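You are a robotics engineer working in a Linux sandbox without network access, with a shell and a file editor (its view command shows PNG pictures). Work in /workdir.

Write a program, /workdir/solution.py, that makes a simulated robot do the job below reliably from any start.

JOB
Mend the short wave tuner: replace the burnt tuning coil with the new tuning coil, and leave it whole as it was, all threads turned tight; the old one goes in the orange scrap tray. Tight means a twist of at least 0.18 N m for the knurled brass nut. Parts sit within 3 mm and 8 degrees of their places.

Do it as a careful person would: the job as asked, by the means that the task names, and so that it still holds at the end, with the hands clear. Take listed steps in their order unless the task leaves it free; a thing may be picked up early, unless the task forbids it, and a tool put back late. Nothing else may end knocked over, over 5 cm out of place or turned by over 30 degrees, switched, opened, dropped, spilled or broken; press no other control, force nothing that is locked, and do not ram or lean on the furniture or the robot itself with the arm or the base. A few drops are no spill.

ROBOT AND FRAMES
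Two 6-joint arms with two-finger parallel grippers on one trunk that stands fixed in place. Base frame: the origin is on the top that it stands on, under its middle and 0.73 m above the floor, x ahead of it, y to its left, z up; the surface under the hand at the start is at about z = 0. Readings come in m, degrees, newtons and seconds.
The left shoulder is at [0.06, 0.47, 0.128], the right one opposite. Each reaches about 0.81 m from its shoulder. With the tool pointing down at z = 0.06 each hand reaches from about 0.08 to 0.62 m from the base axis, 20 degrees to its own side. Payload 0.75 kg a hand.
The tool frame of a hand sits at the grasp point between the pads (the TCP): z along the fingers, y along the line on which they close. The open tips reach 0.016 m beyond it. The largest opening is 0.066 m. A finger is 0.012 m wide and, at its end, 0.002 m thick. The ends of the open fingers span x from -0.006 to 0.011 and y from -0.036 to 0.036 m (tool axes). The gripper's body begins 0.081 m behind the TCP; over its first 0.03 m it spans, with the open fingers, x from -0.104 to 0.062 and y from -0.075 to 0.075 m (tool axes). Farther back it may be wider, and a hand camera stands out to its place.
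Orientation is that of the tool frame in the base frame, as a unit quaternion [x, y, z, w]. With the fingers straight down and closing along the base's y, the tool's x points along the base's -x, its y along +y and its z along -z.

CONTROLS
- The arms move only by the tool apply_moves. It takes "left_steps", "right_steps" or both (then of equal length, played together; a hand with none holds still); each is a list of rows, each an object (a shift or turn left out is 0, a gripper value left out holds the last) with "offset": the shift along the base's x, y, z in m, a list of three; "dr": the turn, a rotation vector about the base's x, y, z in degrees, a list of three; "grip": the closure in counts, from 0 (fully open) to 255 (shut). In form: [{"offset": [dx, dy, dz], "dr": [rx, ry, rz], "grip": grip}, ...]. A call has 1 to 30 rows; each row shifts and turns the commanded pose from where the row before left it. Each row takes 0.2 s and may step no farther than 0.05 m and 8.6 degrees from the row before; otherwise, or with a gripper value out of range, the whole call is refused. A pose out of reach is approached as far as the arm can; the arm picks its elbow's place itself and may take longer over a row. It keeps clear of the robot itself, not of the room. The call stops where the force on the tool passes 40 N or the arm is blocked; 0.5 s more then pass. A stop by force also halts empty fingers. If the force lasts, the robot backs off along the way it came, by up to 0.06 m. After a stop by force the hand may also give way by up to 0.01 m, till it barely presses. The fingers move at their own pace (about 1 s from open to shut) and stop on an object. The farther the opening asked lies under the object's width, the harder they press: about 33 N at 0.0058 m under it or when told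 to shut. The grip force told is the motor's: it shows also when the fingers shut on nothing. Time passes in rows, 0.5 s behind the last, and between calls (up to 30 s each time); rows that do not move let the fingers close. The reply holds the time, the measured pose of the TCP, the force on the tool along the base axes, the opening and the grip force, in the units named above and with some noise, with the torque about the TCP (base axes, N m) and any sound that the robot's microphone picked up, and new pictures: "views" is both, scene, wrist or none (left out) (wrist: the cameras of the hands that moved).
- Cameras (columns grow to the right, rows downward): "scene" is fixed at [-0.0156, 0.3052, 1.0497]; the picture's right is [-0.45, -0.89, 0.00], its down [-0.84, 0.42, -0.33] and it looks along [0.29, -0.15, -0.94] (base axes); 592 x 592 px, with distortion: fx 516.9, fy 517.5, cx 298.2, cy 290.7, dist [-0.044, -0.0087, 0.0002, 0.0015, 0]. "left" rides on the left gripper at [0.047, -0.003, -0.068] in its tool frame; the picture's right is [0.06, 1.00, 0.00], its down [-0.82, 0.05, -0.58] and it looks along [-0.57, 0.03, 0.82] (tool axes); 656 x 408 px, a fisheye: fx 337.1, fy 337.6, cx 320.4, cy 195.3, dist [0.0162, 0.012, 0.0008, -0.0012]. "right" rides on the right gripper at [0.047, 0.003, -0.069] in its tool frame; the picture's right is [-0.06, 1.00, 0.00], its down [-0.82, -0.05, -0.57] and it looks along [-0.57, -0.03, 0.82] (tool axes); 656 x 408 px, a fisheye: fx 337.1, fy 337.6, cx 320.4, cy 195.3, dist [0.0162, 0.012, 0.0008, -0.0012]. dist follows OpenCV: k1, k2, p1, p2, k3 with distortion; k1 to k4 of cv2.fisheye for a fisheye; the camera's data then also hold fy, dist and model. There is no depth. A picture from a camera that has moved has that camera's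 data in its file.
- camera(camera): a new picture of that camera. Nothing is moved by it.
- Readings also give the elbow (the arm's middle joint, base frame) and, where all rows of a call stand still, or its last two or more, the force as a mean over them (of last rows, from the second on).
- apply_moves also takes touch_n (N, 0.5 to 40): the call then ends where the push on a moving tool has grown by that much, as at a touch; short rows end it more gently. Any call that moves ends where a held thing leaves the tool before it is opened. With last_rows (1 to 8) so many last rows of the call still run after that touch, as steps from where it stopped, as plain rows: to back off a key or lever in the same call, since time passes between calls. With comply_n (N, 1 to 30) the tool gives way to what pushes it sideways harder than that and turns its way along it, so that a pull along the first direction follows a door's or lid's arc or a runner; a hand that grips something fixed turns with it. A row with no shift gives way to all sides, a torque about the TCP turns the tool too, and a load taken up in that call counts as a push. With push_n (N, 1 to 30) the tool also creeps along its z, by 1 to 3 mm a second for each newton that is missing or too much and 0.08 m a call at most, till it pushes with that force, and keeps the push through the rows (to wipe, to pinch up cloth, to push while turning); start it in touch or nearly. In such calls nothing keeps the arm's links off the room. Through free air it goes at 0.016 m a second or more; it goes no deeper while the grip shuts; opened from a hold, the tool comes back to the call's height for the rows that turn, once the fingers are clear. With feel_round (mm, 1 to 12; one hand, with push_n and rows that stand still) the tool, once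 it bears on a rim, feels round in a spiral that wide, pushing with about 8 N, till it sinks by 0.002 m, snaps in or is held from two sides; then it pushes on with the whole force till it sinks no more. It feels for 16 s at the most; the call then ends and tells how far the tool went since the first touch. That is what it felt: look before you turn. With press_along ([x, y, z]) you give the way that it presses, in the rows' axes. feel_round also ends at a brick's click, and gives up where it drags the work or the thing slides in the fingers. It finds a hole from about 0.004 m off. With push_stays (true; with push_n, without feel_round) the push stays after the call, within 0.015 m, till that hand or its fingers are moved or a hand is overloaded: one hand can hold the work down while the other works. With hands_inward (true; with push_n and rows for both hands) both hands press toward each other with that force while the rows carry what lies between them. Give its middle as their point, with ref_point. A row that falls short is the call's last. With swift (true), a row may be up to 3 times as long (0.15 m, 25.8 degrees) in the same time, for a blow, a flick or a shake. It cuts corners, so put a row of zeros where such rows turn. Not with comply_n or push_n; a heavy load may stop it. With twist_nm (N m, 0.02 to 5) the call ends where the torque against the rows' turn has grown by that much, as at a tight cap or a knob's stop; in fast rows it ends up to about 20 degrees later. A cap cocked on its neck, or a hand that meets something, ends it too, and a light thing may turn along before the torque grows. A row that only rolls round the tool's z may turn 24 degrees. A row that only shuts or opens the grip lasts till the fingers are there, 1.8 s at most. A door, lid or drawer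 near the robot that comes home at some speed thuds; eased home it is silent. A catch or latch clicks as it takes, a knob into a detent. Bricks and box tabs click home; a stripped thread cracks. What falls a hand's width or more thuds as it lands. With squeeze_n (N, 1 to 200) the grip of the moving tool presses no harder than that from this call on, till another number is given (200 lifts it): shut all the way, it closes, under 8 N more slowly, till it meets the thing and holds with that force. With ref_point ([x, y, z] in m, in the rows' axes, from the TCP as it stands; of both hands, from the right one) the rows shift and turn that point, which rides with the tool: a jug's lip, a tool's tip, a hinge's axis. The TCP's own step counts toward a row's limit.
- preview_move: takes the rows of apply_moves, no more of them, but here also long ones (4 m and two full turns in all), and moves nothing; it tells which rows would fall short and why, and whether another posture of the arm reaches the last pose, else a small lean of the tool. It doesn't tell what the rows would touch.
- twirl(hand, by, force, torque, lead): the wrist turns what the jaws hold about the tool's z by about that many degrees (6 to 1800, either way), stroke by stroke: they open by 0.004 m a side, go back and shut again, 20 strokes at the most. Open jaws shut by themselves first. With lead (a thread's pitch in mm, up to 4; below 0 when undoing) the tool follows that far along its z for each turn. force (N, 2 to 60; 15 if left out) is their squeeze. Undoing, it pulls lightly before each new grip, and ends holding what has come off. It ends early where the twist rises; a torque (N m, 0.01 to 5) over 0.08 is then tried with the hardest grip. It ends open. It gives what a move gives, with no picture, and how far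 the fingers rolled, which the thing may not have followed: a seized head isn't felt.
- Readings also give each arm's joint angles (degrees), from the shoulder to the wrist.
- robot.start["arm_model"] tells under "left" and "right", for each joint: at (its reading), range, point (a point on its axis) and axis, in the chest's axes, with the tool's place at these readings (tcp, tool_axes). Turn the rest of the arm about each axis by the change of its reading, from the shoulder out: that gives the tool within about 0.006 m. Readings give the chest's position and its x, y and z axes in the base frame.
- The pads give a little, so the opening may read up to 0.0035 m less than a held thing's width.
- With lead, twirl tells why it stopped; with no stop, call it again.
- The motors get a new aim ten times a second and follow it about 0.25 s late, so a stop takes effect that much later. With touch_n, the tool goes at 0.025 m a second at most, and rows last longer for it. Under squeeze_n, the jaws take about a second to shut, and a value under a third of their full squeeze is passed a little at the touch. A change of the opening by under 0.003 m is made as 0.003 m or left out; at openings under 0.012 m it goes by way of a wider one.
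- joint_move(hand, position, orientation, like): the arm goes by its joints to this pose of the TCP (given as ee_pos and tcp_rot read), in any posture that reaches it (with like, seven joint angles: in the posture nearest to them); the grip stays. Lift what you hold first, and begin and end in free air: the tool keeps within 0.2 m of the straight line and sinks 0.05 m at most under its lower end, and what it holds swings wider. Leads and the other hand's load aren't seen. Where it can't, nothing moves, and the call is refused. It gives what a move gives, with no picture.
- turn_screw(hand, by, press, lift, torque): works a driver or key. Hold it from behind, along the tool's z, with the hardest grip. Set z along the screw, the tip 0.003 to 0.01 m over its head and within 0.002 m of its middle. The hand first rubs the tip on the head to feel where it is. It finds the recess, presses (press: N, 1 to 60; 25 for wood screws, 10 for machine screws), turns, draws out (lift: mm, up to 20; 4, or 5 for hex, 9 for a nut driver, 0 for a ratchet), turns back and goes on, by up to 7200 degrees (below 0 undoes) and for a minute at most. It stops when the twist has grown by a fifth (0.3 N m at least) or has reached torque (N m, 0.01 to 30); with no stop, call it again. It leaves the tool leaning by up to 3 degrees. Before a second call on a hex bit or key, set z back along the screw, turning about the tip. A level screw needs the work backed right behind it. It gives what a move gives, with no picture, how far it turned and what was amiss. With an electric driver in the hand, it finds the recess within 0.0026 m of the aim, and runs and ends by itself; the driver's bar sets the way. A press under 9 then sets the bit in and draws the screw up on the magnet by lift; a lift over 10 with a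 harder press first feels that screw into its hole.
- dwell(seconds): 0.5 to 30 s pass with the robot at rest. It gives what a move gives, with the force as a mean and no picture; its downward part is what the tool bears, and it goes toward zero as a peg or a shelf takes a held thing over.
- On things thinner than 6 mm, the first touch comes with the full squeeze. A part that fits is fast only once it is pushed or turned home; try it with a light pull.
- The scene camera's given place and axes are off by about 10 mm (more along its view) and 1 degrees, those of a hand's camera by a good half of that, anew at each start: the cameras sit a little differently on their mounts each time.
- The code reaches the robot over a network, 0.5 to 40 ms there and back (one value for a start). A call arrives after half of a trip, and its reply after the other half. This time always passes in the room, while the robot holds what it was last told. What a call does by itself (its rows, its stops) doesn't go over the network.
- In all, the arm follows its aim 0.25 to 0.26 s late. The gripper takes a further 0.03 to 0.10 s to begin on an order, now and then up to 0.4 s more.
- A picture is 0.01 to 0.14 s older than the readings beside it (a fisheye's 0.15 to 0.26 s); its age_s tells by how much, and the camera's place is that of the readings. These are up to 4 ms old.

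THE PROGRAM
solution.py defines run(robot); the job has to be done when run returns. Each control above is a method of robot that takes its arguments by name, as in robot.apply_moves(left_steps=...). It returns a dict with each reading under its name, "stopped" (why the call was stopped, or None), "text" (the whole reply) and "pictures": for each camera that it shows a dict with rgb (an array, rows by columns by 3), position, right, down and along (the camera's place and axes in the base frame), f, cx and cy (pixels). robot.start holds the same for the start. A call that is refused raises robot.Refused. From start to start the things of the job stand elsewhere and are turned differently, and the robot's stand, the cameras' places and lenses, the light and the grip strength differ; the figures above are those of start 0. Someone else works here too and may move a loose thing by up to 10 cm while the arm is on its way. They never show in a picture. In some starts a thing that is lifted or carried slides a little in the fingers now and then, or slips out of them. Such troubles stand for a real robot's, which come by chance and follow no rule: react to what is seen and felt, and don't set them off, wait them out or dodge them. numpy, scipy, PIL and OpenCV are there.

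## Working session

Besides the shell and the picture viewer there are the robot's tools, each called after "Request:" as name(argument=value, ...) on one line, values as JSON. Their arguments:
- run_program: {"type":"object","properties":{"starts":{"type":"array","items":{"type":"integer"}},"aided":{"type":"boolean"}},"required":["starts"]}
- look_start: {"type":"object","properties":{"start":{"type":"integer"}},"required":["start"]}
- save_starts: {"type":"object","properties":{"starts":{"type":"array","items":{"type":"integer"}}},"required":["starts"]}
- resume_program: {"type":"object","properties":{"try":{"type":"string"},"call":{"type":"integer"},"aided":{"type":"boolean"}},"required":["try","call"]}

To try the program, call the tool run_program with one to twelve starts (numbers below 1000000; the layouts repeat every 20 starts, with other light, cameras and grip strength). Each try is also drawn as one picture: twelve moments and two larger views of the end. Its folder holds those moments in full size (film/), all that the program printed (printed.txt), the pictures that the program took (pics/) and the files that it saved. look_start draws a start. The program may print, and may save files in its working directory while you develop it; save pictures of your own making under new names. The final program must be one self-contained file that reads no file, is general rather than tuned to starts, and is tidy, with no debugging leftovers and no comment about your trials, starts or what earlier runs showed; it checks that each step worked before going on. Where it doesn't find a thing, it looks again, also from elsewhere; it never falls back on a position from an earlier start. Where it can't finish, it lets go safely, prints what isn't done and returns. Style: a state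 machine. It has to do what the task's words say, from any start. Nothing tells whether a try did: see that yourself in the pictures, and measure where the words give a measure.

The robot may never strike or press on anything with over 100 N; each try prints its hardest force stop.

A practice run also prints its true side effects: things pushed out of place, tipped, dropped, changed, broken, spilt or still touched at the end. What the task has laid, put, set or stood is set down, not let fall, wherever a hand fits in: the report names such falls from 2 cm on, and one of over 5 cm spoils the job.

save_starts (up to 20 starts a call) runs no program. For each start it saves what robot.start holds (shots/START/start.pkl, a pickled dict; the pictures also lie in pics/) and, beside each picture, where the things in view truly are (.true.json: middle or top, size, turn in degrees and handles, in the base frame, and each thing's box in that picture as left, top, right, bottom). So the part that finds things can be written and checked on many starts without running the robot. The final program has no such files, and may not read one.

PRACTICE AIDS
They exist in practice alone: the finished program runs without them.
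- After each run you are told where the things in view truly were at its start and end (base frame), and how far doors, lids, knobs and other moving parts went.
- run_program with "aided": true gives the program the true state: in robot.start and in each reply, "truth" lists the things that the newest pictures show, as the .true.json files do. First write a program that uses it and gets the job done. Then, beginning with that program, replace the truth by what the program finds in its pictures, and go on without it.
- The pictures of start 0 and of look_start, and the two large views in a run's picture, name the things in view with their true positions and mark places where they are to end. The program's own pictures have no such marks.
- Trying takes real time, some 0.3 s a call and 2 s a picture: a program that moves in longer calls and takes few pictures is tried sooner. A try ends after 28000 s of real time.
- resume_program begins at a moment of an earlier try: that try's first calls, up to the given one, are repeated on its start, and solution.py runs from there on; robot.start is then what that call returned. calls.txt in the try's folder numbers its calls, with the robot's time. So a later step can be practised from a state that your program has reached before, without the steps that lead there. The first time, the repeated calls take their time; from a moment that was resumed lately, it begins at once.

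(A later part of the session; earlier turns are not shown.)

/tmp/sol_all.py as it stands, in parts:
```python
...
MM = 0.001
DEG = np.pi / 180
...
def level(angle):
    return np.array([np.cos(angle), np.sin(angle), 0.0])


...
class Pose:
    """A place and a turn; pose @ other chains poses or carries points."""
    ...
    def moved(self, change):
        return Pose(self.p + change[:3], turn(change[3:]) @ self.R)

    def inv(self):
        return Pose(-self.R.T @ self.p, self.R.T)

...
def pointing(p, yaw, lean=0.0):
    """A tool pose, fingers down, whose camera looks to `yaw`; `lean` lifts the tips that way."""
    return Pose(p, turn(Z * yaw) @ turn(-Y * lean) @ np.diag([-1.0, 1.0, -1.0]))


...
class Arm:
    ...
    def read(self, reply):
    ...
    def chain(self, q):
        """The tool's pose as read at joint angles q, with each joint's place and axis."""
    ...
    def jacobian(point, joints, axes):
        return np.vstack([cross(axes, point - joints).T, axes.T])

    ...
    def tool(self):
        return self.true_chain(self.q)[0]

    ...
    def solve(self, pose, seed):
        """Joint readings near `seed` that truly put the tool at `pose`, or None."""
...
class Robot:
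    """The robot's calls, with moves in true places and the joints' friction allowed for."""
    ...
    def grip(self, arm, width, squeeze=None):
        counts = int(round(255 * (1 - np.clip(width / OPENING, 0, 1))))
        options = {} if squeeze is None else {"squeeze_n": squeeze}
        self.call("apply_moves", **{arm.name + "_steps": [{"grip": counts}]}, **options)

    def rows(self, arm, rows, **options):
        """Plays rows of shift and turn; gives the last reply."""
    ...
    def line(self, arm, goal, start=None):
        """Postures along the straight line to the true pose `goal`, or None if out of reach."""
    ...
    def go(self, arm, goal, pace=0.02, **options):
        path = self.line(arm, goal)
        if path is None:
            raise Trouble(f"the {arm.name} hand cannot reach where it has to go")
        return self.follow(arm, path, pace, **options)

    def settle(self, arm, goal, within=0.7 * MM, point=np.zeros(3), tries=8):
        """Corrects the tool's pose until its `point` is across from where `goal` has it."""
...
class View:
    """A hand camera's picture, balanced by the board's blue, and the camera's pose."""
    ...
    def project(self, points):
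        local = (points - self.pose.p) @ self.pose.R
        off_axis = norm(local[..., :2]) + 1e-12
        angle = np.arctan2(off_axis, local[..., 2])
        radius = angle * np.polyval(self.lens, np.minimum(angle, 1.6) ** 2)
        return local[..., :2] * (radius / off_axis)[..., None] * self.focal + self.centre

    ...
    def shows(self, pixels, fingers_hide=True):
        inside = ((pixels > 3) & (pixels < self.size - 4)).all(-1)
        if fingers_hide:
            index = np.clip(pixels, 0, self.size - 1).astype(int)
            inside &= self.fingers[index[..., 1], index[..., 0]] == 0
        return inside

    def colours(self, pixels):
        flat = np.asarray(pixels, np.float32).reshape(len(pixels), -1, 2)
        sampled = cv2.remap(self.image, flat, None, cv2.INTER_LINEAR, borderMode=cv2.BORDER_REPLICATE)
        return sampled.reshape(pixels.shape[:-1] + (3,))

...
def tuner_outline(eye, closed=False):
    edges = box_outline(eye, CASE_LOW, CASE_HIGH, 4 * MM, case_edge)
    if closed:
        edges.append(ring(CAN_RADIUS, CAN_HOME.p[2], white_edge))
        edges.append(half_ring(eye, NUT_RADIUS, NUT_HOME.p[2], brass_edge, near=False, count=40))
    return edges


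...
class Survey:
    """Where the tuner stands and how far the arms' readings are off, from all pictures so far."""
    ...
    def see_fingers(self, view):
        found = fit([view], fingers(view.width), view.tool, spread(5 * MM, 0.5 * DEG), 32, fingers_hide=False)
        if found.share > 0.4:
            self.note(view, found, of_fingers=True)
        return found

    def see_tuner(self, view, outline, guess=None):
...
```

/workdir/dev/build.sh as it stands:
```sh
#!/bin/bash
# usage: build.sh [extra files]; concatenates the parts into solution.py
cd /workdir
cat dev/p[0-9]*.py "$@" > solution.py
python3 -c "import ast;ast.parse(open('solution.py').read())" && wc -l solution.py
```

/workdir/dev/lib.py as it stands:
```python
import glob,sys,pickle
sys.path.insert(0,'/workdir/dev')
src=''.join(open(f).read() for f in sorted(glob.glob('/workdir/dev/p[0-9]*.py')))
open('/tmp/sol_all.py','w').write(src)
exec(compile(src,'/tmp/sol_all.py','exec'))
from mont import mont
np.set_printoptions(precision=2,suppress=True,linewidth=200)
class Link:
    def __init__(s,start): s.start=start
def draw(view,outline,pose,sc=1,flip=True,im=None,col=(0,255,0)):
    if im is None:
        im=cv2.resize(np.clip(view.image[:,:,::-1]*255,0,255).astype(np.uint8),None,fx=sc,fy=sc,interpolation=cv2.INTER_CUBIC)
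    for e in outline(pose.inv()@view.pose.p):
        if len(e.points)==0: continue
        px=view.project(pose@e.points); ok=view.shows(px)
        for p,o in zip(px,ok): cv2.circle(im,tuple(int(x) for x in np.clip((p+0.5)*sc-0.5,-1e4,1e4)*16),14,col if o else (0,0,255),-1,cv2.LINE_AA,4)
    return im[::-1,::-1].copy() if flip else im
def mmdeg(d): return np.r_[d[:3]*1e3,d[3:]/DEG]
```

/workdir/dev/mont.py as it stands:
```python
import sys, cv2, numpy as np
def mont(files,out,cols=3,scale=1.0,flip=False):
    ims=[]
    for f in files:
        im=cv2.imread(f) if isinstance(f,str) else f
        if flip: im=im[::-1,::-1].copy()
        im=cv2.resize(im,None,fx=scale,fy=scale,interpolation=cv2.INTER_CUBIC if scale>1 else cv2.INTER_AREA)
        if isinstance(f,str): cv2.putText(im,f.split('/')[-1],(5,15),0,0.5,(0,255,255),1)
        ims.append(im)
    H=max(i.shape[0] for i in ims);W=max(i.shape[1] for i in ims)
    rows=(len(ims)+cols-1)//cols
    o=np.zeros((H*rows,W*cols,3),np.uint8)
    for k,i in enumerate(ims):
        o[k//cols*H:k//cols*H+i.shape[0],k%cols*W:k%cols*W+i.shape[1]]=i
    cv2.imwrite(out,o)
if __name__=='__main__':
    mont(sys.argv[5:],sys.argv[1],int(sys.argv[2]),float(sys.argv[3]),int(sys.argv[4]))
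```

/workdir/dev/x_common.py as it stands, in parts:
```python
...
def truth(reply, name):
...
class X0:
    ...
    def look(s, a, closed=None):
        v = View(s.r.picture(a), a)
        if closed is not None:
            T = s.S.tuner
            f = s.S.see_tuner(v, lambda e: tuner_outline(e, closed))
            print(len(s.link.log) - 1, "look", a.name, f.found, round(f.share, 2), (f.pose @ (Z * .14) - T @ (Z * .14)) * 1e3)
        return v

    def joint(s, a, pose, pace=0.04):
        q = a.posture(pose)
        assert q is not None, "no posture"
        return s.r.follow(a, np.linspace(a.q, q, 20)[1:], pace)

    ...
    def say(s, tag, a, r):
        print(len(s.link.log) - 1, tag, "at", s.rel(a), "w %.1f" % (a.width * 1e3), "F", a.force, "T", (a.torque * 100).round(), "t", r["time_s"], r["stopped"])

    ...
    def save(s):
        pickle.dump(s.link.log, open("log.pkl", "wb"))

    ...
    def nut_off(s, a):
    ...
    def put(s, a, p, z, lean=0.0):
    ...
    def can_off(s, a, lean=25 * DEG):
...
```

View /tmp/m.png

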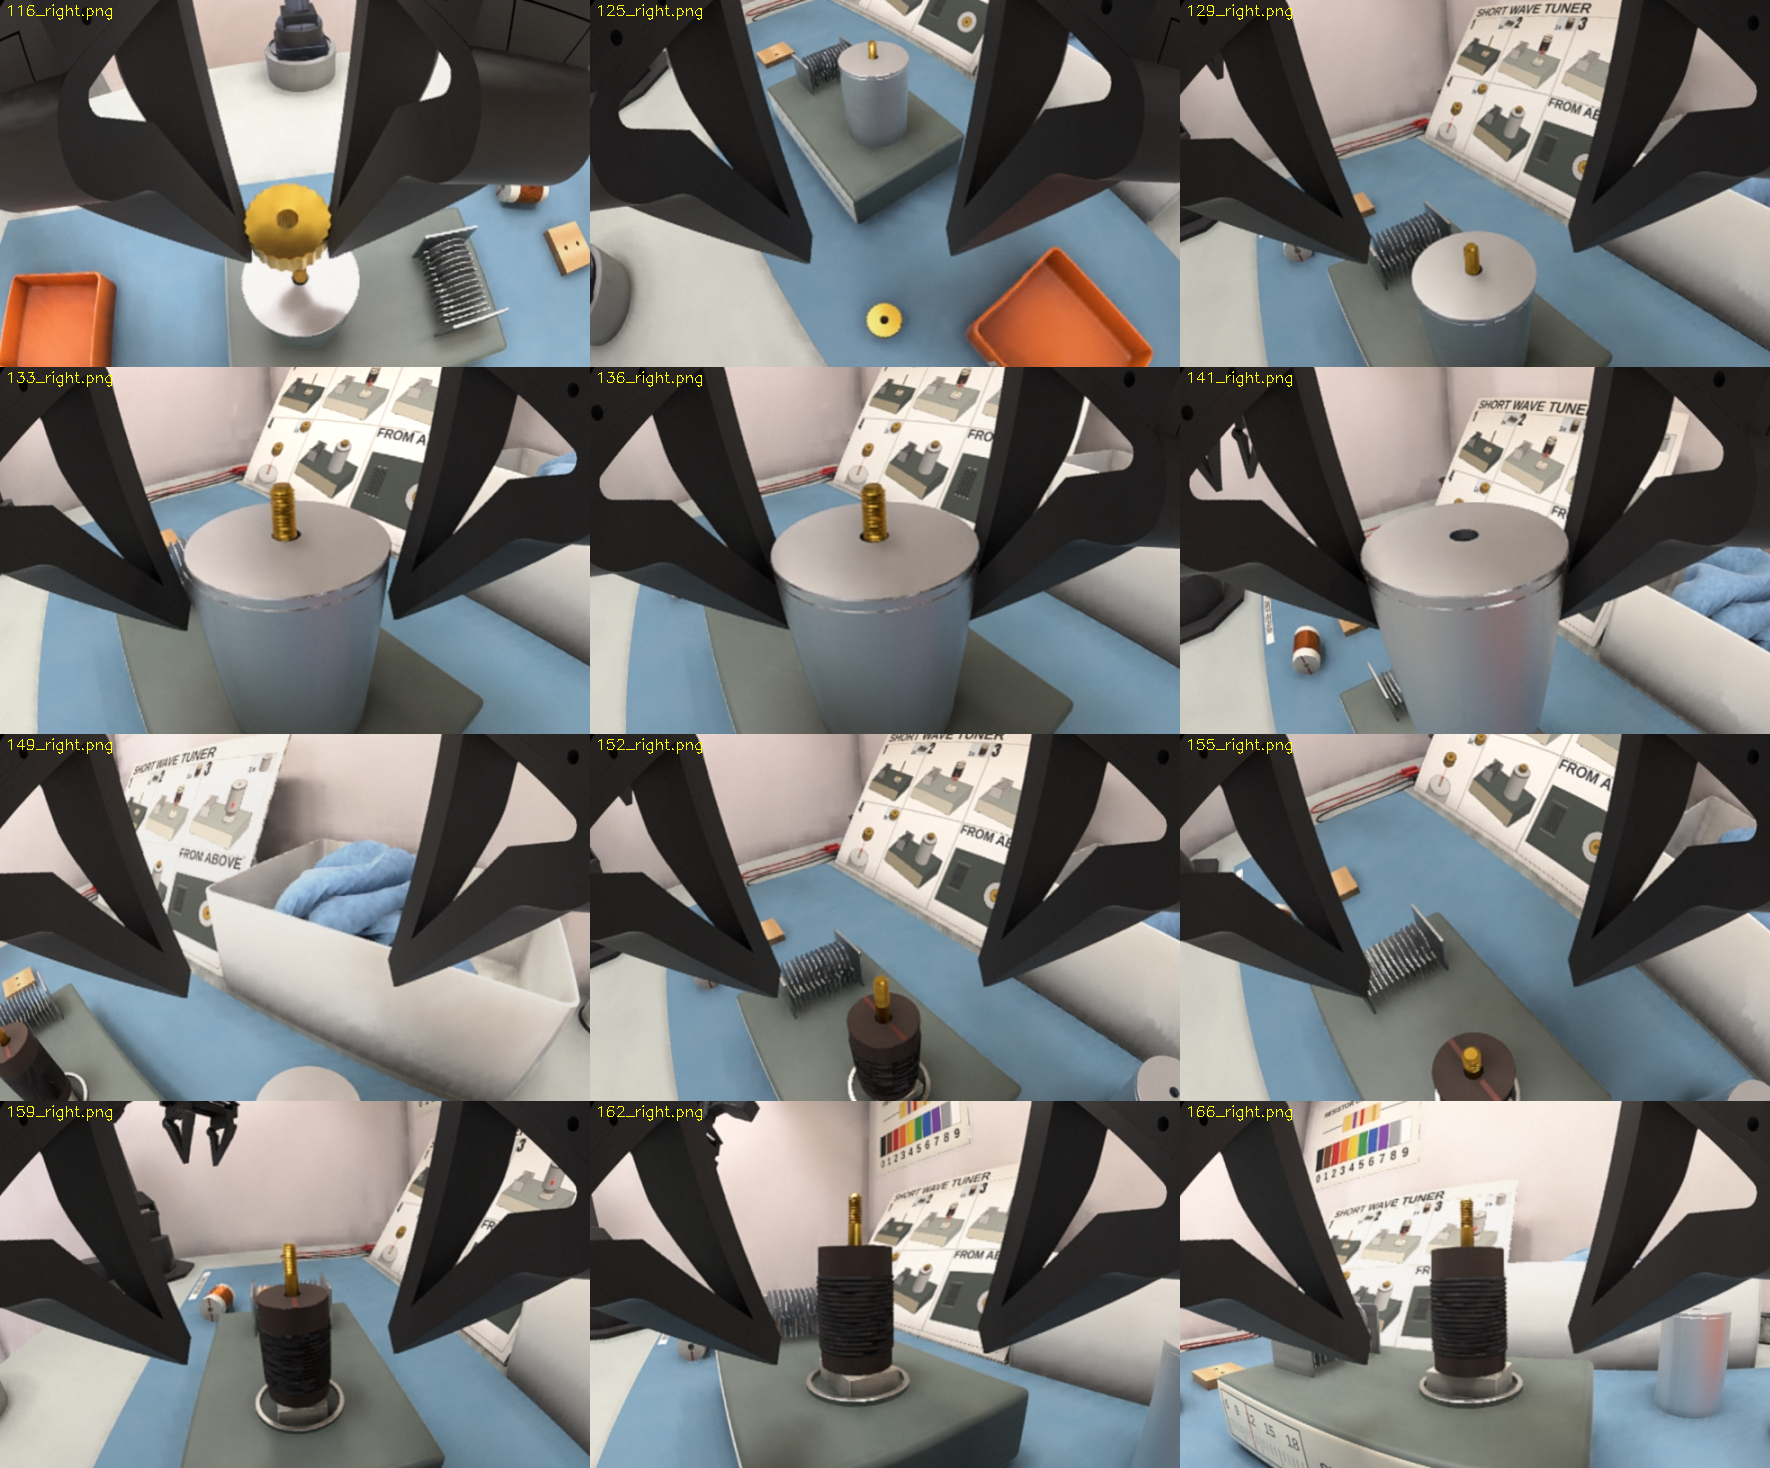

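```bash
cd /workdir
cat > dev/x4.py <<'EOF'


def run(link):
    x = X0(link); r, S = x.r, x.S
    try:
        a, o = r.right, r.left
        x.nut_off(a)
        x.put(a, S.tuner @ np.array([-0.09, -0.13, 0]), 0.0305)
        x.can_off(a)
        x.put(a, S.tuner @ np.array([0.1, -0.13, 0]), 0.07, 25 * DEG)
        yaw = x.yaw(a, S.tuner.p); lean = 35 * DEG
        x.joint(o, pointing(S.tuner @ np.array([-0.13, 0.1, 0.12]), -0.8, 0.9)); x.look(o, False)
        x.joint(a, pointing(S.tuner @ (Z * 0.15) - 0.03 * level(yaw), yaw, lean)); x.look(a, False)
        goal = pointing(S.tuner @ (Z * 0.102), yaw, lean)
        r.go(a, goal); r.settle(a, goal, 1 * MM); x.look(a, False)
        r.grip(a, 0, 30); x.look(a)
        for k in range(14):
            rep = r.rows(a, [np.r_[Z * 0.0015, 0, 0, 0]] * 2); x.say("pull", a, rep)
            if "sound" in rep or "hear" in rep["text"]: print(rep["text"][-200:])
            x.look(o); t = truth(x.link.log[-1][2], "burnt tuning coil"); u = truth(x.link.log[-1][2], "tuner case"); print(t and t["foot_top_z"], u and (u["foot_top_z"], u["tilt"]))
            if a.tool.p[2] > 0.118: break
        if u["tilt"] == 0:
            r.go(a, goal + Z * 0.095, 0.01); x.look(a); x.look(o)
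            x.put(a, np.array([0.345, -0.28, 0]), 0.06, lean); x.look(a)
            for dy, lean, h, back in ((0, 0.1, 0.16, -0.02), (0.5, 0.3, 0.14, 0.0), (0.5, 0.6, 0.09, 0.02), (0.0, 0.9, 0.09, 0.03), (-0.6, 0.7, 0.09, 0.03)):
                x.joint(a, pointing(S.tuner.p + Z * h - back * level(yaw + dy), yaw + dy, lean)); x.look(a, False)
    finally:
        x.save()
EOF
dev/build.sh dev/x_common.py dev/x4.py
```

```text
809 solution.py
```

Request:
run_program(starts=[2], aided=true)

```text
start 2: the program ran to its end; ended at 238 s after 189 calls; force stops 0; side effects: tuner burnt is still touched; picture: runs/011_start2/film.png
truly, at the start (base frame, m): screening can middle [0.345, -0.04, 0.092], turned -90.0 degrees; new tuning coil middle [0.265, 0.208, 0.026], turned 176.0 degrees; knurled brass nut middle [0.345, -0.04, 0.134], turned -90.0 degrees; orange scrap tray top [0.345, -0.28, 0.014], turned -90.0 degrees; tuner case middle [0.345, 0.0, 0.076], turned -90.0 degrees; orange scrap tray middle [0.345, -0.28, 0.025], turned -90.0 degrees; tuner repair board middle [0.365, 0.0, 0.01], turned -90.0 degrees; tuner leaflet middle [0.645, 0.228, 0.133], turned -90.0 degrees; blue antistatic t-shirt middle [0.635, -0.118, 0.049], its own corners (two of the hem, then the upper outer ends) [[0.543, -0.126, 0.01], [0.645, -0.098, 0.007], [0.554, -0.246, 0.017], [0.567, -0.058, 0.006]], the middle of its top edge [0.743, -0.149, 0.01], 12% lying open; washing basket middle [0.643, -0.14, 0.06], turned -90.0 degrees; yellow measuring lead middle [0.462, -0.472, 0.002]
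truly, at the end (base frame, m): screening can middle [0.444, -0.174, 0.046], turned -110.0 degrees; new tuning coil middle [0.265, 0.207, 0.026], turned 41.0 degrees; knurled brass nut middle [0.257, -0.172, 0.017], turned 86.0 degrees; burnt tuning coil middle [0.339, -0.048, 0.092], turned -93.0 degrees; tuner case middle [0.341, -0.008, 0.078], turned -93.0 degrees; tuner repair board middle [0.365, 0.0, 0.01], turned -90.0 degrees; orange scrap tray middle [0.345, -0.28, 0.025], turned -90.0 degrees; blue antistatic t-shirt middle [0.635, -0.118, 0.049], its own corners (two of the hem, then the upper outer ends) [[0.543, -0.126, 0.01], [0.645, -0.098, 0.007], [0.554, -0.246, 0.017], [0.567, -0.058, 0.006]], the middle of its top edge [0.743, -0.149, 0.01], 12% lying open; washing basket middle [0.643, -0.14, 0.06], turned -90.0 degrees; tuner leaflet middle [0.645, 0.228, 0.133], turned -90.0 degrees
-0.3 -0.2 -0.5]
12 look right 117 0.84 [-0.1  0.4 -0.1]
17 look right 105 0.85 [-0.2  0.5  0.3]
109 nut off 11 at [  2.3  -0.7 186.6] w 24.2 F [-4.6 -6.9 -3.3] T [-2. -3. -6.] t 154.6 None
112 put at [ -90.1 -131.6   30. ] w 24.1 F [-0.9 -5.7 14.1] T [-13.  10.   7.] t 163.8 None
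118 look right 52 0.57 [0.8 6.  0.9]
122 look right 41 0.47 [-0.8 -1.7  0.3]
126 can up at [ -0.4   1.4 130.1] w 52.5 F [ 0.8 -0.5 -3. ] T [ 8. -3.  3.] t 180.2 None
127 can up at [  1.9   5.3 220.3] w 52.5 F [ 0.  -0.6 -1.9] T [ 5. -2. -3.] t 182.6 None
132 put at [ 100.  -130.9   66. ] w 52.3 F [-1.  -1.5  0. ] T [-2.  3.  3.] t 190.4 None
137 look left 71 0.48 [ -0.2 -14.3   0.4]
140 look right 56 0.6 [-0.1  0.7 -0.2]
144 look right 48 0.55 [-1.1  2.1  0.7]
148 pull at [ -0.1   0.7 101.9] w 31.2 F [ 0.6  0.2 -4.1] T [ 22. -10.   2.] t 208.7 None
[0.058, 0.118] ([0.01, 0.141], 0)
151 pull at [ -0.1   0.7 101.9] w 31.2 F [ 1.1  1.7 -7.6] T [24. -3.  8.] t 210.8 None
[0.058, 0.118] ([0.01, 0.141], 0)
154 pull at [ -0.2   0.6 102. ] w 31.2 F [ 2.7  1.6 -8.5] T [22. -7. -3.] t 213.0 None
[0.058, 0.118] ([0.01, 0.141], 0)
157 pull at [ -0.5   0.3 102.2] w 31.2 F [ 2.   3.1 -9.9] T [ 17. -15.  -8.] t 215.1 None
[0.058, 0.118] ([0.01, 0.141], 0)
160 pull at [ -1.   -0.3 102.2] w 31.2 F [ 2.7  3.8 -9.8] T [ 13. -14. -11.] t 217.3 None
[0.058, 0.118] ([0.01, 0.141], 0)
163 pull at [ -1.3  -0.9 102.1] w 31.2 F [  1.8   4.3 -11.4] T [ 20. -11. -10.] t 219.5 None
[0.058, 0.118] ([0.01, 0.141], 0)
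166 pull at [ -2.   -1.7 102.2] w 31.2 F [  2.7   4.  -11.9] T [ 16. -11. -15.] t 221.6 None
[0.058, 0.118] ([0.01, 0.141], 0)
169 pull at [ -2.8  -2.4 102. ] w 31.2 F [  0.8   2.  -14.2] T [ 18.  -9. -17.] t 223.8 None
[0.058, 0.118] ([0.01, 0.141], 0)
172 pull at [ -3.6  -3.2 102.2] w 31.2 F [  0.8   1.7 -15.3] T [ 18.  -8. -17.] t 225.9 None
[0.058, 0.118] ([0.01, 0.141], 0)
175 pull at [ -4.1  -4.  102.3] w 31.2 F [  0.4   2.5 -15.9] T [ 18. -10. -21.] t 228.1 None
[0.058, 0.118] ([0.01, 0.141], 0)
178 pull at [ -4.6  -4.5 102.8] w 31.2 F [  0.1   1.6 -16.9] T [ 14. -11. -14.] t 230.2 None
[0.059, 0.119] ([0.01, 0.142], 0)
181 pull at [ -4.9  -4.8 103.3] w 31.1 F [ -0.1   2.3 -17.7] T [  9. -19. -10.] t 232.4 None
[0.06, 0.12] ([0.01, 0.143], 1)
184 pull at [ -5.2  -5.  104.4] w 31.1 F [  0.5   1.9 -17.8] T [  6. -21.  -7.] t 234.5 None
[0.06, 0.121] ([0.01, 0.144], 1)
187 pull at [ -5.4  -5.2 105.6] w 31.1 F [  0.1   3.3 -18.1] T [  6. -20.  -7.] t 236.7 None
[0.062, 0.122] ([0.01, 0.146], 2)
```

```bash
cd /workdir/dev
cat > t_stiff.py <<'EOF'
from lib import *
np.set_printoptions(precision=2,suppress=True,linewidth=200)
for run,h in [(a.split(':')[0],a.split(':')[1]) for a in sys.argv[1:]]:
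    L=pickle.load(open('../runs/'+run+'/log.pkl','rb'))
    robot=Robot(Link(L[0][2])); a=getattr(robot,h); cmd=a.chain(a.q)[0]; qc=a.q.copy(); D=[]
    for i,e in enumerate(L):
        n,k,r=e[:3]
        if 'left_ee_pos' not in r: continue
        a.read(r)
        for row in k.get(h+'_steps',[]):
            cmd=cmd.moved(np.r_[row.get('offset',[0,0,0]),np.array(row.get('dr',[0,0,0]))*DEG]); qc=a.solve(cmd,qc)
        at,j,ax=a.chain(a.q); tau=a.jacobian(at.p,j,ax).T@np.r_[a.force,a.torque]
        if n=='dwell': D.append(np.r_[qc-a.q,tau,a.q])
    D=np.array(D); out=[]
    for j in range(6):
        A=np.c_[D[:,j],np.ones(len(D))]; x=np.linalg.lstsq(A,D[:,6+j],rcond=None)[0]; res=D[:,6+j]-A@x
        out.append([-x[0],x[1]/-x[0]/DEG,res.std(),D[:,6+j].std()])
    print(run,h,len(D)); print(np.array(out).T)
EOF
python3 t_stiff.py 011_start2:right 009_start2:right 004_start0:left 004_start15:right
```

```text
011_start2 right 27
[[ 10.72 141.2   72.13  -0.57  17.86  -0.44]
 [  1.39   0.68   0.46  -6.07   1.11  -1.22]
 [  0.32   2.42   2.06   0.09   0.8    0.07]
 [  0.33   3.67   2.52   0.09   0.83   0.07]]
009_start2 right 16
[[ 29.89  77.01 -24.15  -0.37   3.28   1.07]
 [ -0.07   0.16  -2.69  -0.95  -0.15   2.38]
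 [  0.38   1.64   1.57   0.15   1.     0.05]
 [  0.42   2.29   1.68   0.15   1.     0.05]]
004_start0 left 48
[[15.06 -1.02 28.36 -0.64  3.24  0.82]
 [ 0.23 -6.8   0.2  -1.85  0.09  0.12]
 [ 0.29  0.22  0.86  0.12  0.61  0.04]
 [ 0.3   0.22  0.92  0.12  0.61  0.04]]
004_start15 right 48
[[ 5.12 -6.91 52.5  -1.46 -2.49  0.76]
 [-0.59 -0.9  -0.29 -0.83 -2.48  1.01]
 [ 0.25  0.22  0.86  0.13  0.66  0.05]
 [ 0.25  0.23  1.05  0.13  0.66  0.05]]
```

```bash
cd /workdir/dev; cat > t_stiff.py <<'EOF'
from lib import *
np.set_printoptions(precision=2,suppress=True,linewidth=200)
run,h,lo,hi=sys.argv[1],sys.argv[2],int(sys.argv[3]),int(sys.argv[4])
L=pickle.load(open('../runs/'+run+'/log.pkl','rb'))
robot=Robot(Link(L[0][2])); a=getattr(robot,h); cmd=a.chain(a.q)[0]; qc=a.q.copy(); D=[]
for i,e in enumerate(L):
    n,k,r=e[:3]
    if 'left_ee_pos' not in r: continue
    a.read(r)
    for row in k.get(h+'_steps',[]):
        cmd=cmd.moved(np.r_[row.get('offset',[0,0,0]),np.array(row.get('dr',[0,0,0]))*DEG]); qc=a.solve(cmd,qc)
    at,j,ax=a.chain(a.q); tau=a.jacobian(at.p,j,ax).T@np.r_[a.force,a.torque]
    if lo<=i<=hi: print(i,n[:5],'lag',(qc-a.q)/DEG,'tau',tau,'q',a.q/DEG)
EOF
python3 t_stiff.py 011_start2 right 140 190 | grep -v dwell;  python3 t_stiff.py 008_start2 right 20 46 | grep -v dwell
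```

```text
141 apply lag [ 0.71  0.72 -1.51 -3.08 -0.04  3.27] tau [ 0.34  0.09  1.29  0.04  0.74 -0.01] q [ 55.95  14.7  103.68   1.91  26.31   2.31]
142 apply lag [ 0.75  0.64 -1.35 -3.02 -0.26  3.3 ] tau [-0.38 -0.03  1.34 -0.07  0.72 -0.  ] q [ 55.97  14.81 102.4    1.89  27.33   2.3 ]
145 apply lag [ 0.51  0.59 -1.24 -2.7  -0.2   2.94] tau [ 0.13 -0.54  1.16 -0.01  0.72 -0.04] q [ 56.2   14.85 102.29   1.57  27.27   2.67]
148 apply lag [ 0.52  0.29 -1.34 -2.69  0.01  2.9 ] tau [-0.18  1.87  1.18 -0.02  0.15  0.  ] q [ 56.19  14.91 102.13   1.58  27.57   2.68]
151 apply lag [ 0.51 -0.01 -1.44 -2.6   0.23  2.85] tau [ 0.09  3.67  2.09  0.05  0.33 -0.01] q [ 56.2   14.96 101.97   1.51  27.87   2.71]
154 apply lag [ 0.51 -0.35 -1.37 -2.59  0.04  2.84] tau [-0.74  4.11  2.18 -0.07  0.28  0.06] q [ 56.2   15.06 101.61   1.51  28.57   2.7 ]
157 apply lag [ 0.49 -0.6  -1.43 -2.55  0.02  2.83] tau [-0.06  4.8   2.45 -0.    0.28  0.05] q [ 56.22  15.08 101.4    1.5   29.11   2.69]
160 apply lag [ 0.49 -0.82 -1.58 -2.54  0.03  2.69] tau [-0.19  4.76  2.15 -0.02  0.14  0.06] q [ 56.23  15.07 101.26   1.5   29.61   2.81]
163 apply lag [ 0.5  -1.04 -1.8  -2.54  0.19  2.66] tau [0.35 5.54 2.74 0.13 0.28 0.09] q [ 56.21  15.06 101.18   1.52  29.97   2.82]
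166 apply lag [ 0.48 -1.28 -1.83 -2.5  -0.12  2.57] tau [-0.17  5.81  2.88  0.04  0.3   0.12] q [ 56.23  15.08 100.91   1.49  30.8    2.89]
169 apply lag [ 0.44 -1.51 -1.94 -2.47 -0.31  2.37] tau [0.05 7.04 4.54 0.11 0.98 0.15] q [ 56.27  15.09 100.72   1.48  31.51   3.07]
172 apply lag [ 0.42 -1.69 -2.07 -2.48 -0.47  2.33] tau [-0.03  7.6   5.02  0.1   1.12  0.16] q [ 56.29  15.07 100.54   1.5   32.19   3.1 ]
175 apply lag [ 0.43 -1.86 -2.24 -2.46 -0.55  2.22] tau [0.32 7.87 5.09 0.18 1.08 0.18] q [ 56.29  15.02 100.4    1.5   32.79   3.19]
178 apply lag [ 0.38 -2.05 -2.35 -2.35 -0.61  2.19] tau [0.27 8.42 5.76 0.1  1.35 0.11] q [ 56.33  15.02 100.19   1.4   33.37   3.21]
181 apply lag [ 0.35 -2.24 -2.48 -2.22 -0.57  2.17] tau [0.59 8.81 5.91 0.06 1.33 0.03] q [56.36 15.   99.99  1.28 33.86  3.2 ]
184 apply lag [ 0.32 -2.4  -2.51 -2.12 -0.69  2.16] tau [ 0.25  8.87  5.96 -0.06  1.34 -0.01] q [56.39 14.97 99.69  1.19 34.51  3.2 ]
187 apply lag [ 0.31 -2.53 -2.62 -2.09 -0.66  2.17] tau [ 0.81  9.01  5.8   0.07  1.2  -0.01] q [56.41 14.91 99.46  1.18 35.    3.18]
20 apply lag [-0.7   0.28 -0.82  1.03 -0.04 -0.39] tau [ 0.2  -0.39  1.02  0.07  1.05 -0.08] q [56.37 33.36 56.58  0.77 89.58 94.34]
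23 apply lag [-0.46  0.74 -1.63  0.25  0.68 -0.28] tau [ 0.59 -0.39  1.07  0.11  1.23  0.08] q [56.08 33.48 56.38  1.71 89.9  64.19]
24 apply lag [-0.25  0.79 -1.73 -0.22  0.76 -0.39] tau [ 0.48 -0.4   0.52 -0.02  0.76  0.08] q [55.84 33.59 56.19  2.25 90.12 34.28]
25 apply lag [-0.06  0.63 -1.46 -0.57  0.44 -0.37] tau [ 0.02  0.32  1.18 -0.33  0.95  0.08] q [55.61 33.68 56.07  2.7  90.3   4.22]
26 apply lag [ 0.15  0.08 -0.51 -1.01 -0.49 -0.15] tau [ 0.45 -0.38  1.08 -0.2   1.12  0.06] q [ 55.3   34.    55.52   3.39  90.82 -26.1 ]
27 apply lag [ 0.19 -0.76  0.99 -1.07 -1.96 -0.18] tau [ 0.26 -1.5  -0.69 -0.    0.2   0.08] q [ 55.05  34.46  54.69   4.02  91.61 -56.3 ]
28 apply lag [ 0.13 -1.08  1.56 -0.87 -2.51 -0.47] tau [-0.07 -0.16  0.79 -0.04  0.9   0.03] q [ 54.72  34.48  54.68   4.83  91.6  -86.4 ]
31 apply lag [ 0.13 -2.41  0.85 -0.85 -1.95  0.17] tau [ 0.91  6.13  4.45  0.13  0.68 -0.04] q [ 54.72  35.96  52.07   4.8   94.2  -86.82]
32 apply lag [ 0.13 -1.64  2.56 -0.85 -3.47 -0.05] tau [ 0.05 -3.18 -2.27  0.12 -0.28  0.02] q [ 54.72  35.04  53.68   4.8   92.56 -86.82]
33 apply lag [ 0.15 -1.63  2.48 -0.86 -2.95 -0.03] tau [-0.12 -0.88 -0.85  0.02 -0.29  0.01] q [ 54.7   35.03  53.76   4.81  92.04 -86.84]
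34 apply lag [-0.7   0.75 -1.58  0.95  0.47  0.49] tau [ 0.44 -0.26  1.04  0.14  1.22 -0.06] q [54.88 36.78 50.76  4.8  95.77 92.3 ]
35 apply lag [-0.01 -1.33  0.24  0.54 -0.52  0.13] tau [-0.15 -0.44 -2.04 -0.08 -1.69 -0.11] q [55.87 33.88 55.81  1.06 90.22 94.49]
36 apply lag [-0.13 -1.23  0.08  0.85 -0.19 -0.4 ] tau [-0.25 -0.9  -2.11 -0.05 -1.48  0.04] q [56.5  32.98 56.95  0.46 89.14 94.45]
37 apply lag [-0.18 -1.19  0.02  0.92 -0.13 -0.42] tau [ 0.12 -0.16 -1.6   0.19 -1.36  0.03] q [56.56 32.94 57.01  0.39 89.08 94.47]
40 apply lag [ 0.41 -0.51 -1.12 -0.54  1.08 -0.5 ] tau [-0.3   1.75  0.87 -0.35 -0.33  0.1 ] q [55.86 34.44 54.39  2.13 91.77  4.51]
41 apply lag [ 0.52 -2.17  1.92 -0.7  -1.95 -0.31] tau [-0.1   1.61  1.27 -0.11  0.04  0.08] q [ 55.35  36.05  51.46   3.32  94.7  -86.02]
44 apply lag [ 0.08 -3.24  1.34 -0.85 -2.32  0.04] tau [ 0.91  8.46  5.9   0.09  0.82 -0.02] q [ 55.79  37.48  48.37   3.48  98.4  -86.22]
45 apply lag [ 0.29 -2.73  2.91 -0.7  -4.24 -0.13] tau [ 0.2  -1.67 -1.31  0.14 -0.27  0.01] q [ 55.58  36.61  50.48   3.32  96.99 -86.21]
46 apply lag [ 0.3  -2.69  2.82 -0.72 -3.05 -0.11] tau [ 0.02 -0.2  -1.58  0.09 -1.48  0.03] q [ 55.57  36.56  50.57   3.34  95.8  -86.23]
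```

```bash
cd /workdir/dev; sed -i 's/cmd=a.chain(a.q)\[0\]; qc=a.q.copy(); D=\[\]/cmd=Pose(a.chain(a.q)[0].p,np.diag([-1.,1,-1])); qc=a.solve(cmd,a.q); D=[]/' t_stiff.py; python3 t_stiff.py 008_start2 right 0 46 | grep -v dwell; python3 - <<'EOF'
import pickle
for i in range(8):
    s=pickle.load(open(f'/workdir/shots/{i}/start.pkl','rb'))
    print(s['left_ee_pos'],s['left_tcp_rot'],s['right_ee_pos'],s['right_tcp_rot'], s['arm_model']['right']['at'], s['right_joint angles'])
print(s.keys()); print(s['arm_model']['right'])
L=pickle.load(open('/workdir/runs/008_start2/log.pkl','rb')); print(L[23][2]['text'][:150], L[23][2]['text'][-300:]); print(L[23][2].keys())
EOF
```

```text
0 start lag [ 0.03 -0.94  1.24 -0.07 -1.58  0.4 ] tau [ 0.11  0.27  0.09  0.05 -0.08 -0.01] q [ 50.33   8.3   71.69   0.1  101.3   49.92]
1 apply lag [ 0.02 -0.95  1.29 -0.04 -1.73  0.39] tau [0.18 0.4  0.77 0.08 0.31 0.  ] q [ 50.34   8.31  71.65   0.08 101.45  49.93]
4 apply lag [ 0.34 -0.73  0.86  0.14 -1.84 -0.07] tau [0.33 0.89 2.02 0.07 1.56 0.07] q [ 53.82  31.25  49.2    4.7   95.7  -29.48]
7 apply lag [ 0.19 -2.25  3.89  0.05 -3.08  0.89] tau [ 0.25  0.45  0.91  0.14  1.05 -0.08] q [ 57.15  46.42  22.22  -1.24 111.42  43.8 ]
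10 apply lag [-0.14 -2.19  1.51 -0.1  -1.7   1.13] tau [-0.17 -0.58 -1.91 -0.1  -1.58 -0.06] q [56.72 33.92 50.49 -0.   95.79 94.39]
13 apply lag [-0.11 -2.08  1.36  0.07 -1.65  0.56] tau [-0.19 -0.02 -1.38 -0.04 -1.4  -0.06] q [56.69 33.81 50.64 -0.18 95.74 94.96]
14 apply lag [-0.2  -2.15  1.5   0.08 -1.76  0.18] tau [ 0.4  -0.4  -2.    0.18 -1.75  0.08] q [56.47 33.29 53.1   0.79 93.   94.29]
17 apply lag [-0.27 -1.54  1.03  0.1  -1.39  0.47] tau [-0.14 -0.27 -1.4  -0.05 -1.16 -0.08] q [56.47 32.79 57.18  0.48 89.29 94.38]
18 apply lag [-0.35 -0.22  0.19  0.24 -1.25  0.35] tau [ 0.27  0.36  1.19  0.04  0.94 -0.01] q [56.45 32.79 57.35  0.78 89.17 94.37]
19 apply lag [-0.33 -0.34  0.22  0.09 -1.25  0.35] tau [ 0.03  1.08  2.11 -0.04  1.39 -0.02] q [56.37 33.18 56.91  0.77 89.34 94.34]
20 apply lag [-0.33 -0.52  0.55  0.09 -1.49  0.35] tau [ 0.2  -0.39  1.02  0.07  1.05 -0.08] q [56.37 33.36 56.58  0.77 89.58 94.34]
23 apply lag [-0.32 -0.4   0.33 -0.12 -1.37  0.21] tau [ 0.59 -0.39  1.07  0.11  1.23  0.08] q [56.08 33.48 56.38  1.71 89.9  64.19]
24 apply lag [-0.36 -0.37  0.29  0.07 -1.34 -0.16] tau [ 0.48 -0.4   0.52 -0.02  0.76  0.08] q [55.84 33.59 56.19  2.25 90.12 34.28]
25 apply lag [-0.4  -0.24  0.07  0.31 -1.13 -0.36] tau [ 0.02  0.32  1.18 -0.33  0.95  0.08] q [55.61 33.68 56.07  2.7  90.3   4.22]
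26 apply lag [-0.32 -0.26  0.12  0.22 -1.12 -0.26] tau [ 0.45 -0.38  1.08 -0.2   1.12  0.06] q [ 55.3   34.    55.52   3.39  90.82 -26.1 ]
27 apply lag [-0.29 -0.48  0.55  0.18 -1.47 -0.27] tau [ 0.26 -1.5  -0.69 -0.    0.2   0.08] q [ 55.05  34.46  54.69   4.02  91.61 -56.3 ]
28 apply lag [-0.22 -0.25  0.17  0.05 -1.04 -0.41] tau [-0.07 -0.16  0.79 -0.04  0.9   0.03] q [ 54.72  34.48  54.68   4.83  91.6  -86.4 ]
31 apply lag [-0.22 -1.53 -0.63  0.08 -0.44  0.29] tau [ 0.91  6.13  4.45  0.13  0.68 -0.04] q [ 54.72  35.96  52.07   4.8   94.2  -86.82]
32 apply lag [-0.22 -0.81  1.17  0.07 -2.    0.01] tau [ 0.05 -3.18 -2.27  0.12 -0.28  0.02] q [ 54.72  35.04  53.68   4.8   92.56 -86.82]
33 apply lag [-0.2  -0.8   1.09  0.06 -1.48  0.03] tau [-0.12 -0.88 -0.85  0.02 -0.29  0.01] q [ 54.7   35.03  53.76   4.81  92.04 -86.84]
34 apply lag [-0.36 -0.17 -0.03  0.04 -1.07  1.06] tau [ 0.44 -0.26  1.04  0.14  1.22 -0.06] q [54.88 36.78 50.76  4.8  95.77 92.3 ]
35 apply lag [ 0.36 -2.12  1.58 -0.42 -1.94  0.88] tau [-0.15 -0.44 -2.04 -0.08 -1.69 -0.11] q [55.87 33.88 55.81  1.06 90.22 94.49]
36 apply lag [ 0.24 -2.01  1.41 -0.1  -1.62  0.37] tau [-0.25 -0.9  -2.11 -0.05 -1.48  0.04] q [56.5  32.98 56.95  0.46 89.14 94.45]
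37 apply lag [ 0.19 -1.97  1.36 -0.04 -1.56  0.35] tau [ 0.12 -0.16 -1.6   0.19 -1.36  0.03] q [56.56 32.94 57.01  0.39 89.08 94.47]
40 apply lag [ 0.07 -1.4   0.44  0.34 -0.51 -0.46] tau [-0.3   1.75  0.87 -0.35 -0.33  0.1 ] q [55.86 34.44 54.39  2.13 91.77  4.51]
41 apply lag [ 0.17 -1.31  0.46  0.23 -0.46 -0.2 ] tau [-0.1   1.61  1.27 -0.11  0.04  0.08] q [ 55.35  36.05  51.46   3.32  94.7  -86.02]
44 apply lag [-0.27 -2.31 -0.24  0.09 -0.78  0.2 ] tau [ 0.91  8.46  5.9   0.09  0.82 -0.02] q [ 55.79  37.48  48.37   3.48  98.4  -86.22]
45 apply lag [-0.07 -1.86  1.45  0.23 -2.75 -0.02] tau [ 0.2  -1.67 -1.31  0.14 -0.27  0.01] q [ 55.58  36.61  50.48   3.32  96.99 -86.21]
46 apply lag [-0.05 -1.82  1.36  0.21 -1.56  0.  ] tau [ 0.02 -0.2  -1.58  0.09 -1.48  0.03] q [ 55.57  36.56  50.57   3.34  95.8  -86.23]
[0.2922, 0.2006, 0.27] [0.002, 1.0, 0.006, -0.006] [0.2832, -0.0509, 0.2676] [-0.004, 1.0, -0.01, -0.005] [61.94, 29.35, 0.0, 39.76, 0.1, 112.18, 61.44] [61.9, 29.3, 0.0, 39.8, 0.1, 112.2, 61.4]
[0.3287, 0.26, 0.2907] [0.002, 1.0, 0.007, -0.008] [0.2841, -0.0429, 0.2673] [-0.005, 1.0, -0.01, -0.006] [62.27, 32.46, 0.0, 34.42, 0.11, 114.44, 61.69] [62.3, 32.5, 0.0, 34.4, 0.1, 114.4, 61.7]
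[0.3319, 0.1228, 0.2684] [0.002, 1.0, 0.008, -0.006] [0.3106, -0.1671, 0.2686] [-0.003, 1.0, -0.008, -0.008] [50.37, 8.29, 0.0, 71.71, 0.09, 101.31, 49.93] [50.4, 8.3, 0.0, 71.7, 0.1, 101.3, 49.9]
[0.2824, 0.0583, 0.2681] [0.003, 1.0, 0.009, -0.005] [0.3164, -0.156, 0.2687] [-0.002, 1.0, -0.008, -0.008] [50.73, 10.96, 0.0, 68.03, 0.12, 102.29, 50.45] [50.7, 11.0, 0.0, 68.0, 0.1, 102.3, 50.4]
[0.2995, 0.1883, 0.2695] [0.002, 1.0, 0.007, -0.006] [0.2778, -0.0742, 0.268] [-0.004, 1.0, -0.01, -0.006] [61.13, 22.19, 0.0, 51.47, 0.09, 107.62, 60.61] [61.1, 22.2, 0.0, 51.5, 0.1, 107.6, 60.6]
[0.2852, 0.0436, 0.2677] [0.004, 1.0, 0.01, -0.005] [0.3389, -0.2444, 0.2696] [-0.001, 1.0, -0.005, -0.008] [38.92, 1.2, 0.0, 80.66, 0.14, 99.29, 38.76] [38.9, 1.2, 0.0, 80.7, 0.1, 99.3, 38.8]
[0.3386, 0.1013, 0.2679] [0.003, 1.0, 0.009, -0.007] [0.3265, -0.1336, 0.2684] [-0.004, 1.0, -0.009, -0.006] [51.64, 16.34, 0.0, 60.36, -0.04, 104.56, 51.19] [51.6, 16.3, 0.0, 60.4, 0.0, 104.6, 51.2]
[0.3207, 0.1487, 0.2684] [0.002, 1.0, 0.008, -0.007] [0.3347, -0.1099, 0.2678] [-0.004, 1.0, -0.009, -0.008] [52.62, 22.55, 0.0, 50.96, 0.09, 107.84, 52.2] [52.6, 22.6, 0.0, 51.0, 0.1, 107.8, 52.2]
dict_keys(['stopped', 'text', 'time_s', 'left_ee_pos', 'left_tcp_rot', 'left_wrist_force', 'left_ft_torque', 'left_gripper_width', 'left_grasp_force', 'left_joint angles', 'left_elbow', 'right_ee_pos', 'right_tcp_rot', 'right_wrist_force', 'right_ft_torque', 'right_gripper_width', 'right_grasp_force', 'right_joint angles', 'right_elbow', 'chest position', 'chest axes', 'pictures', 'arm_model'])
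{'at': [52.62, 22.55, 0.0, 50.96, 0.09, 107.84, 52.2], 'range': [[-175.0, 175.0], [-104.0, 70.0], [0.0, 0.0], [2.0, 178.0], [-175.0, 175.0], [-105.0, 126.0], [-175.0, 175.0]], 'point': [[0.06, -0.47, -0.048], [0.06, -0.47, 0.0], [0.06, -0.47, 0.0], [0.1632, -0.3349, 0.2543], [0.2797, -0.1825, 0.311], [0.3379, -0.1063, 0.3394], [0.3363, -0.1082, 0.2347]], 'axis': [[0.0, 0.0, 1.0], [-0.7946, 0.6071, 0.0], [0.0, 0.0, 0.0], [-0.7946, 0.6071, 0.0], [0.5822, 0.7619, 0.2838], [-0.7949, 0.6068, 0.0015], [-0.0155, -0.0178, -0.9997]], 'slides': [False, False, False, False, False, False, False], 'tcp': [0.3349, -0.1098, 0.1397], 'tool_axes': [[-0.9999, -0.0068, 0.0148], [-0.007, 0.9998, -0.0177], [-0.0147, -0.0178, -0.9997]]}
time_s: 26.7
left_ee_pos: [0.2469, 0.3323, 0.2248]
left_tcp_rot: [0.296, 0.955, -0.007, -0.003]
left_wrist_force: [1.0, -1.2, -0.6]
left_ft_torque: [0  0.0237
right_grasp_force: 25.6
right_joint angles: [56.1, 33.5, 0.0, 56.4, 1.7, 89.9, 64.2]
right_elbow: [0.18, -0.2909, 0.3449]
right joints allow a turn about the tool's z of: [110.0, -240.0]
chest position: [-0.0002, 0.0001, 0.1279]
chest axes: [[1.0, 0.0, 0.0], [0.0, 1.0, 0.0], [0.0, 0.0, 1.0]]
dict_keys(['stopped', 'text', 'time_s', 'left_ee_pos', 'left_tcp_rot', 'left_wrist_force', 'left_ft_torque', 'left_gripper_width', 'left_grasp_force', 'left_joint angles', 'left_elbow', 'right_ee_pos', 'right_tcp_rot', 'right_wrist_force', 'right_ft_torque', 'right_gripper_width', 'right_grasp_force', 'right_joint angles', 'right_elbow', "right joints allow a turn about the tool's z of", 'chest position', 'chest axes', 'truth', 'pictures'])
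```

```bash
cd /workdir/dev; cat > t_sag.py <<'EOF'
from lib import *
from scipy.optimize import least_squares
np.set_printoptions(precision=2,suppress=True,linewidth=200)
K=np.array([43,265,227,10,37,10.4])
sets=[]
for run,h in [('004_start0','left'),('004_start15','right'),('010_start2','right'),('002_start0','left'),('005_start15','left'),('005_start0','right')]:
    try: L=pickle.load(open('../runs/'+run+'/log.pkl','rb'))
    except Exception as e: continue
    robot=Robot(Link(L[0][2])); a=getattr(robot,h); cmd=Pose(a.chain(a.q)[0].p,np.diag([-1.,1,-1])); D=[]; q0=a.q.copy(); moved=False
    for i,e in enumerate(L):
        n,k,r=e[:3]
        if 'left_ee_pos' not in r: continue
        qb=a.q; a.read(r)
        if r['stopped'] or 'out of reach' in r['text']: print(run,'stop at',i); break
        for row in k.get(h+'_steps',[]):
            cmd=cmd.moved(np.r_[row.get('offset',[0,0,0]),np.array(row.get('dr',[0,0,0]))*DEG])
        if h+'_steps' in k and r[h+'_grasp_force']<1 and np.abs(a.q-qb).max()>3*DEG:
            at,j,ax=a.chain(a.q); J=a.jacobian(at.p,j,ax)
            lag=np.linalg.solve(J,cmd-at)
            feats=[]
            for upto,p in ((2,j[2]),(3,j[4]),(6,at@np.array([0,0,-0.1]))):
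                t=a.jacobian(p,j,ax)[2]*9.81; t[upto:]=0; feats.append(t)
            feats.append((a.jacobian(at@np.array([1,0,-0.1]),j,ax)[2]*9.81-feats[-1])*0.01)
            D.append((lag,np.linalg.inv(J)[:,:3],np.array(feats).T,np.clip((a.q-qb)/(1.5*DEG),-1,1),a.q))
    sets.append((run,D,a,q0)); print(run,len(D))
N=len(sets); A=[];b=[];w=np.array([3,2,3,3,3,3])
for s,(run,D,a,q0) in enumerate(sets):
    for lag,Ji,F,sg,q in D:
        row=np.zeros((6,4+N*9)); row[:,:4]=F/K[:,None]; row[:,4+9*s:7+9*s]=-Ji*1e-3; row[:,7+9*s:13+9*s]=np.diag(sg)*DEG
        A.append(row); b.append(lag)
A=np.array(A);b=np.array(b)
x=np.linalg.lstsq(A.reshape(-1,A.shape[-1]),b.ravel(),rcond=None)[0]
print('masses',x[:4]); 
for s,(run,D,a,q0) in enumerate(sets): print(run,'offset mm',x[4+9*s:7+9*s],'z0',a.chain(q0)[0].p[2]*1e3+x[6+9*s],'band',x[7+9*s:13+9*s])
print('res',((A@x-b)/DEG).std(0),'raw',(b/DEG).std(0))
EOF
python3 t_sag.py
```

```text
004_start0 48
004_start15 48
010_start2 stop at 133
010_start2 29Traceback (most recent call last):
  File "/workdir/dev/t_sag.py", line 9, in <module>
    robot=Robot(Link(L[0][2])); a=getattr(robot,h); cmd=Pose(a.chain(a.q)[0].p,np.diag([-1.,1,-1])); D=[]; q0=a.q.copy(); moved=False
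  File "/tmp/sol_all.py", line 231, in __init__
    self.left, self.right = Arm("left", link.start), Arm("right", link.start)
                            ~~~^^^^^^^^^^^^^^^^^^^^
  File "/tmp/sol_all.py", line 128, in __init__
    model, chest = start["arm_model"][name], np.array(start["chest position"])
                   ~~~~~^^^^^^^^^^^^^
KeyError: 'arm_model'
```

```bash
cd /workdir/dev; sed -i "s/('002_start0','left'),//" t_sag.py; python3 t_sag.py; python3 - <<'EOF'
import pickle
L=pickle.load(open('/workdir/runs/010_start2/log.pkl','rb')); t=L[133][2]['text']; print(t[t.index('right_joint'):])
EOF
```

```text
004_start0 48
004_start15 48
010_start2 stop at 133
010_start2 29
masses [0.84 0.66 0.12 0.05]
004_start0 offset mm [-0.48  0.07  6.94] z0 276.97212885873023 band [0.24 0.6  0.56 0.31 0.22 0.46]
004_start15 offset mm [ 1.86 -2.46  5.83] z0 310.26682994004267 band [0.29 0.63 0.57 0.19 0.23 0.51]
010_start2 offset mm [ 0.72 -0.02  6.72] z0 275.3044260241679 band [0.29 0.57 0.32 0.03 0.12 0.89]
res [0.19 0.33 0.36 0.32 0.3  0.31] raw [0.3  0.73 0.77 0.76 0.51 0.96]
right_joint angles: [55.2, 4.9, 0.0, 124.2, -6.2, 2.1, 7.1]
right_elbow: [0.108, -0.4, 0.422]
right hand out of reach, approached as far as the arm can: row 10 (row 10: the arm can't take that pose from this posture; short by 0.006 m and 2.0 degrees)
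right joints allow a turn about the tool's z of: [190.0, -230.0]
chest position: [-0.0002, 0.0001, 0.1279]
chest axes: [[1.0, 0.0, 0.0], [0.0, 1.0, 0.0], [0.0, 0.0, 1.0]]
```

```bash
cd /workdir/dev; cat > t_cap.py <<'EOF'
from lib import *
L=pickle.load(open('../runs/004_start0/log.pkl','rb'))
robot=Robot(Link(L[0][2])); S=Survey(robot); S.tuner=Pose([0.345,0.06,0]); V=[]
for a in robot.arms: S.see_fingers(View(L[0][2]['pictures'][a.name],a))
for name,k,r,cmd in L[1:]:
    if 'left_ee_pos' in r:
        for a in robot.arms: a.read(r)
    if name=='camera':
        a=getattr(robot,k['camera']); v=View(r['pictures'][a.name],a); f=S.see_tuner(v,lambda e:tuner_outline(e,True)); V.append((v,f.pose))
ims=[]
for z in (0.075,0.08,0.085,0.09,0.095,0.10):
    xs=np.arange(0.06,-0.06,-0.00025); ys=np.arange(0.14,0.03,-0.00025)
    P=np.stack(np.broadcast_arrays(xs[:,None],ys[None,:],z),-1); st=[]
    for v,T in V:
        px=v.project(T@P); c=v.colours(px); c[~v.shows(px)]=np.nan; st.append(c)
    im=np.clip(np.nan_to_num(np.nanmedian(st,0))*300,0,255).astype(np.uint8)[:,:,::-1].copy()
    for y in np.arange(0.04,0.14,0.02): cv2.putText(im,'%d'%round(y*1e3),(int((0.14-y)/0.00025)-8,14),0,0.45,(0,255,255)); cv2.line(im,(int((0.14-y)/0.00025),18),(int((0.14-y)/0.00025),30),(0,255,255))
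    for x in np.arange(-0.04,0.05,0.02): cv2.putText(im,'%d'%round(x*1e3),(14,int((0.06-x)/0.00025)+4),0,0.45,(0,255,255)); cv2.line(im,(0,int((0.06-x)/0.00025)),(12,int((0.06-x)/0.00025)),(0,255,255))
    cv2.putText(im,'z=%.3f'%z,(200,470),0,0.6,(0,255,0)); ims.append(im)
mont(ims,'/tmp/m.png',3,1)
EOF
python3 t_cap.py 2>&1 | grep -v Warn
```

```text
(no output)
```

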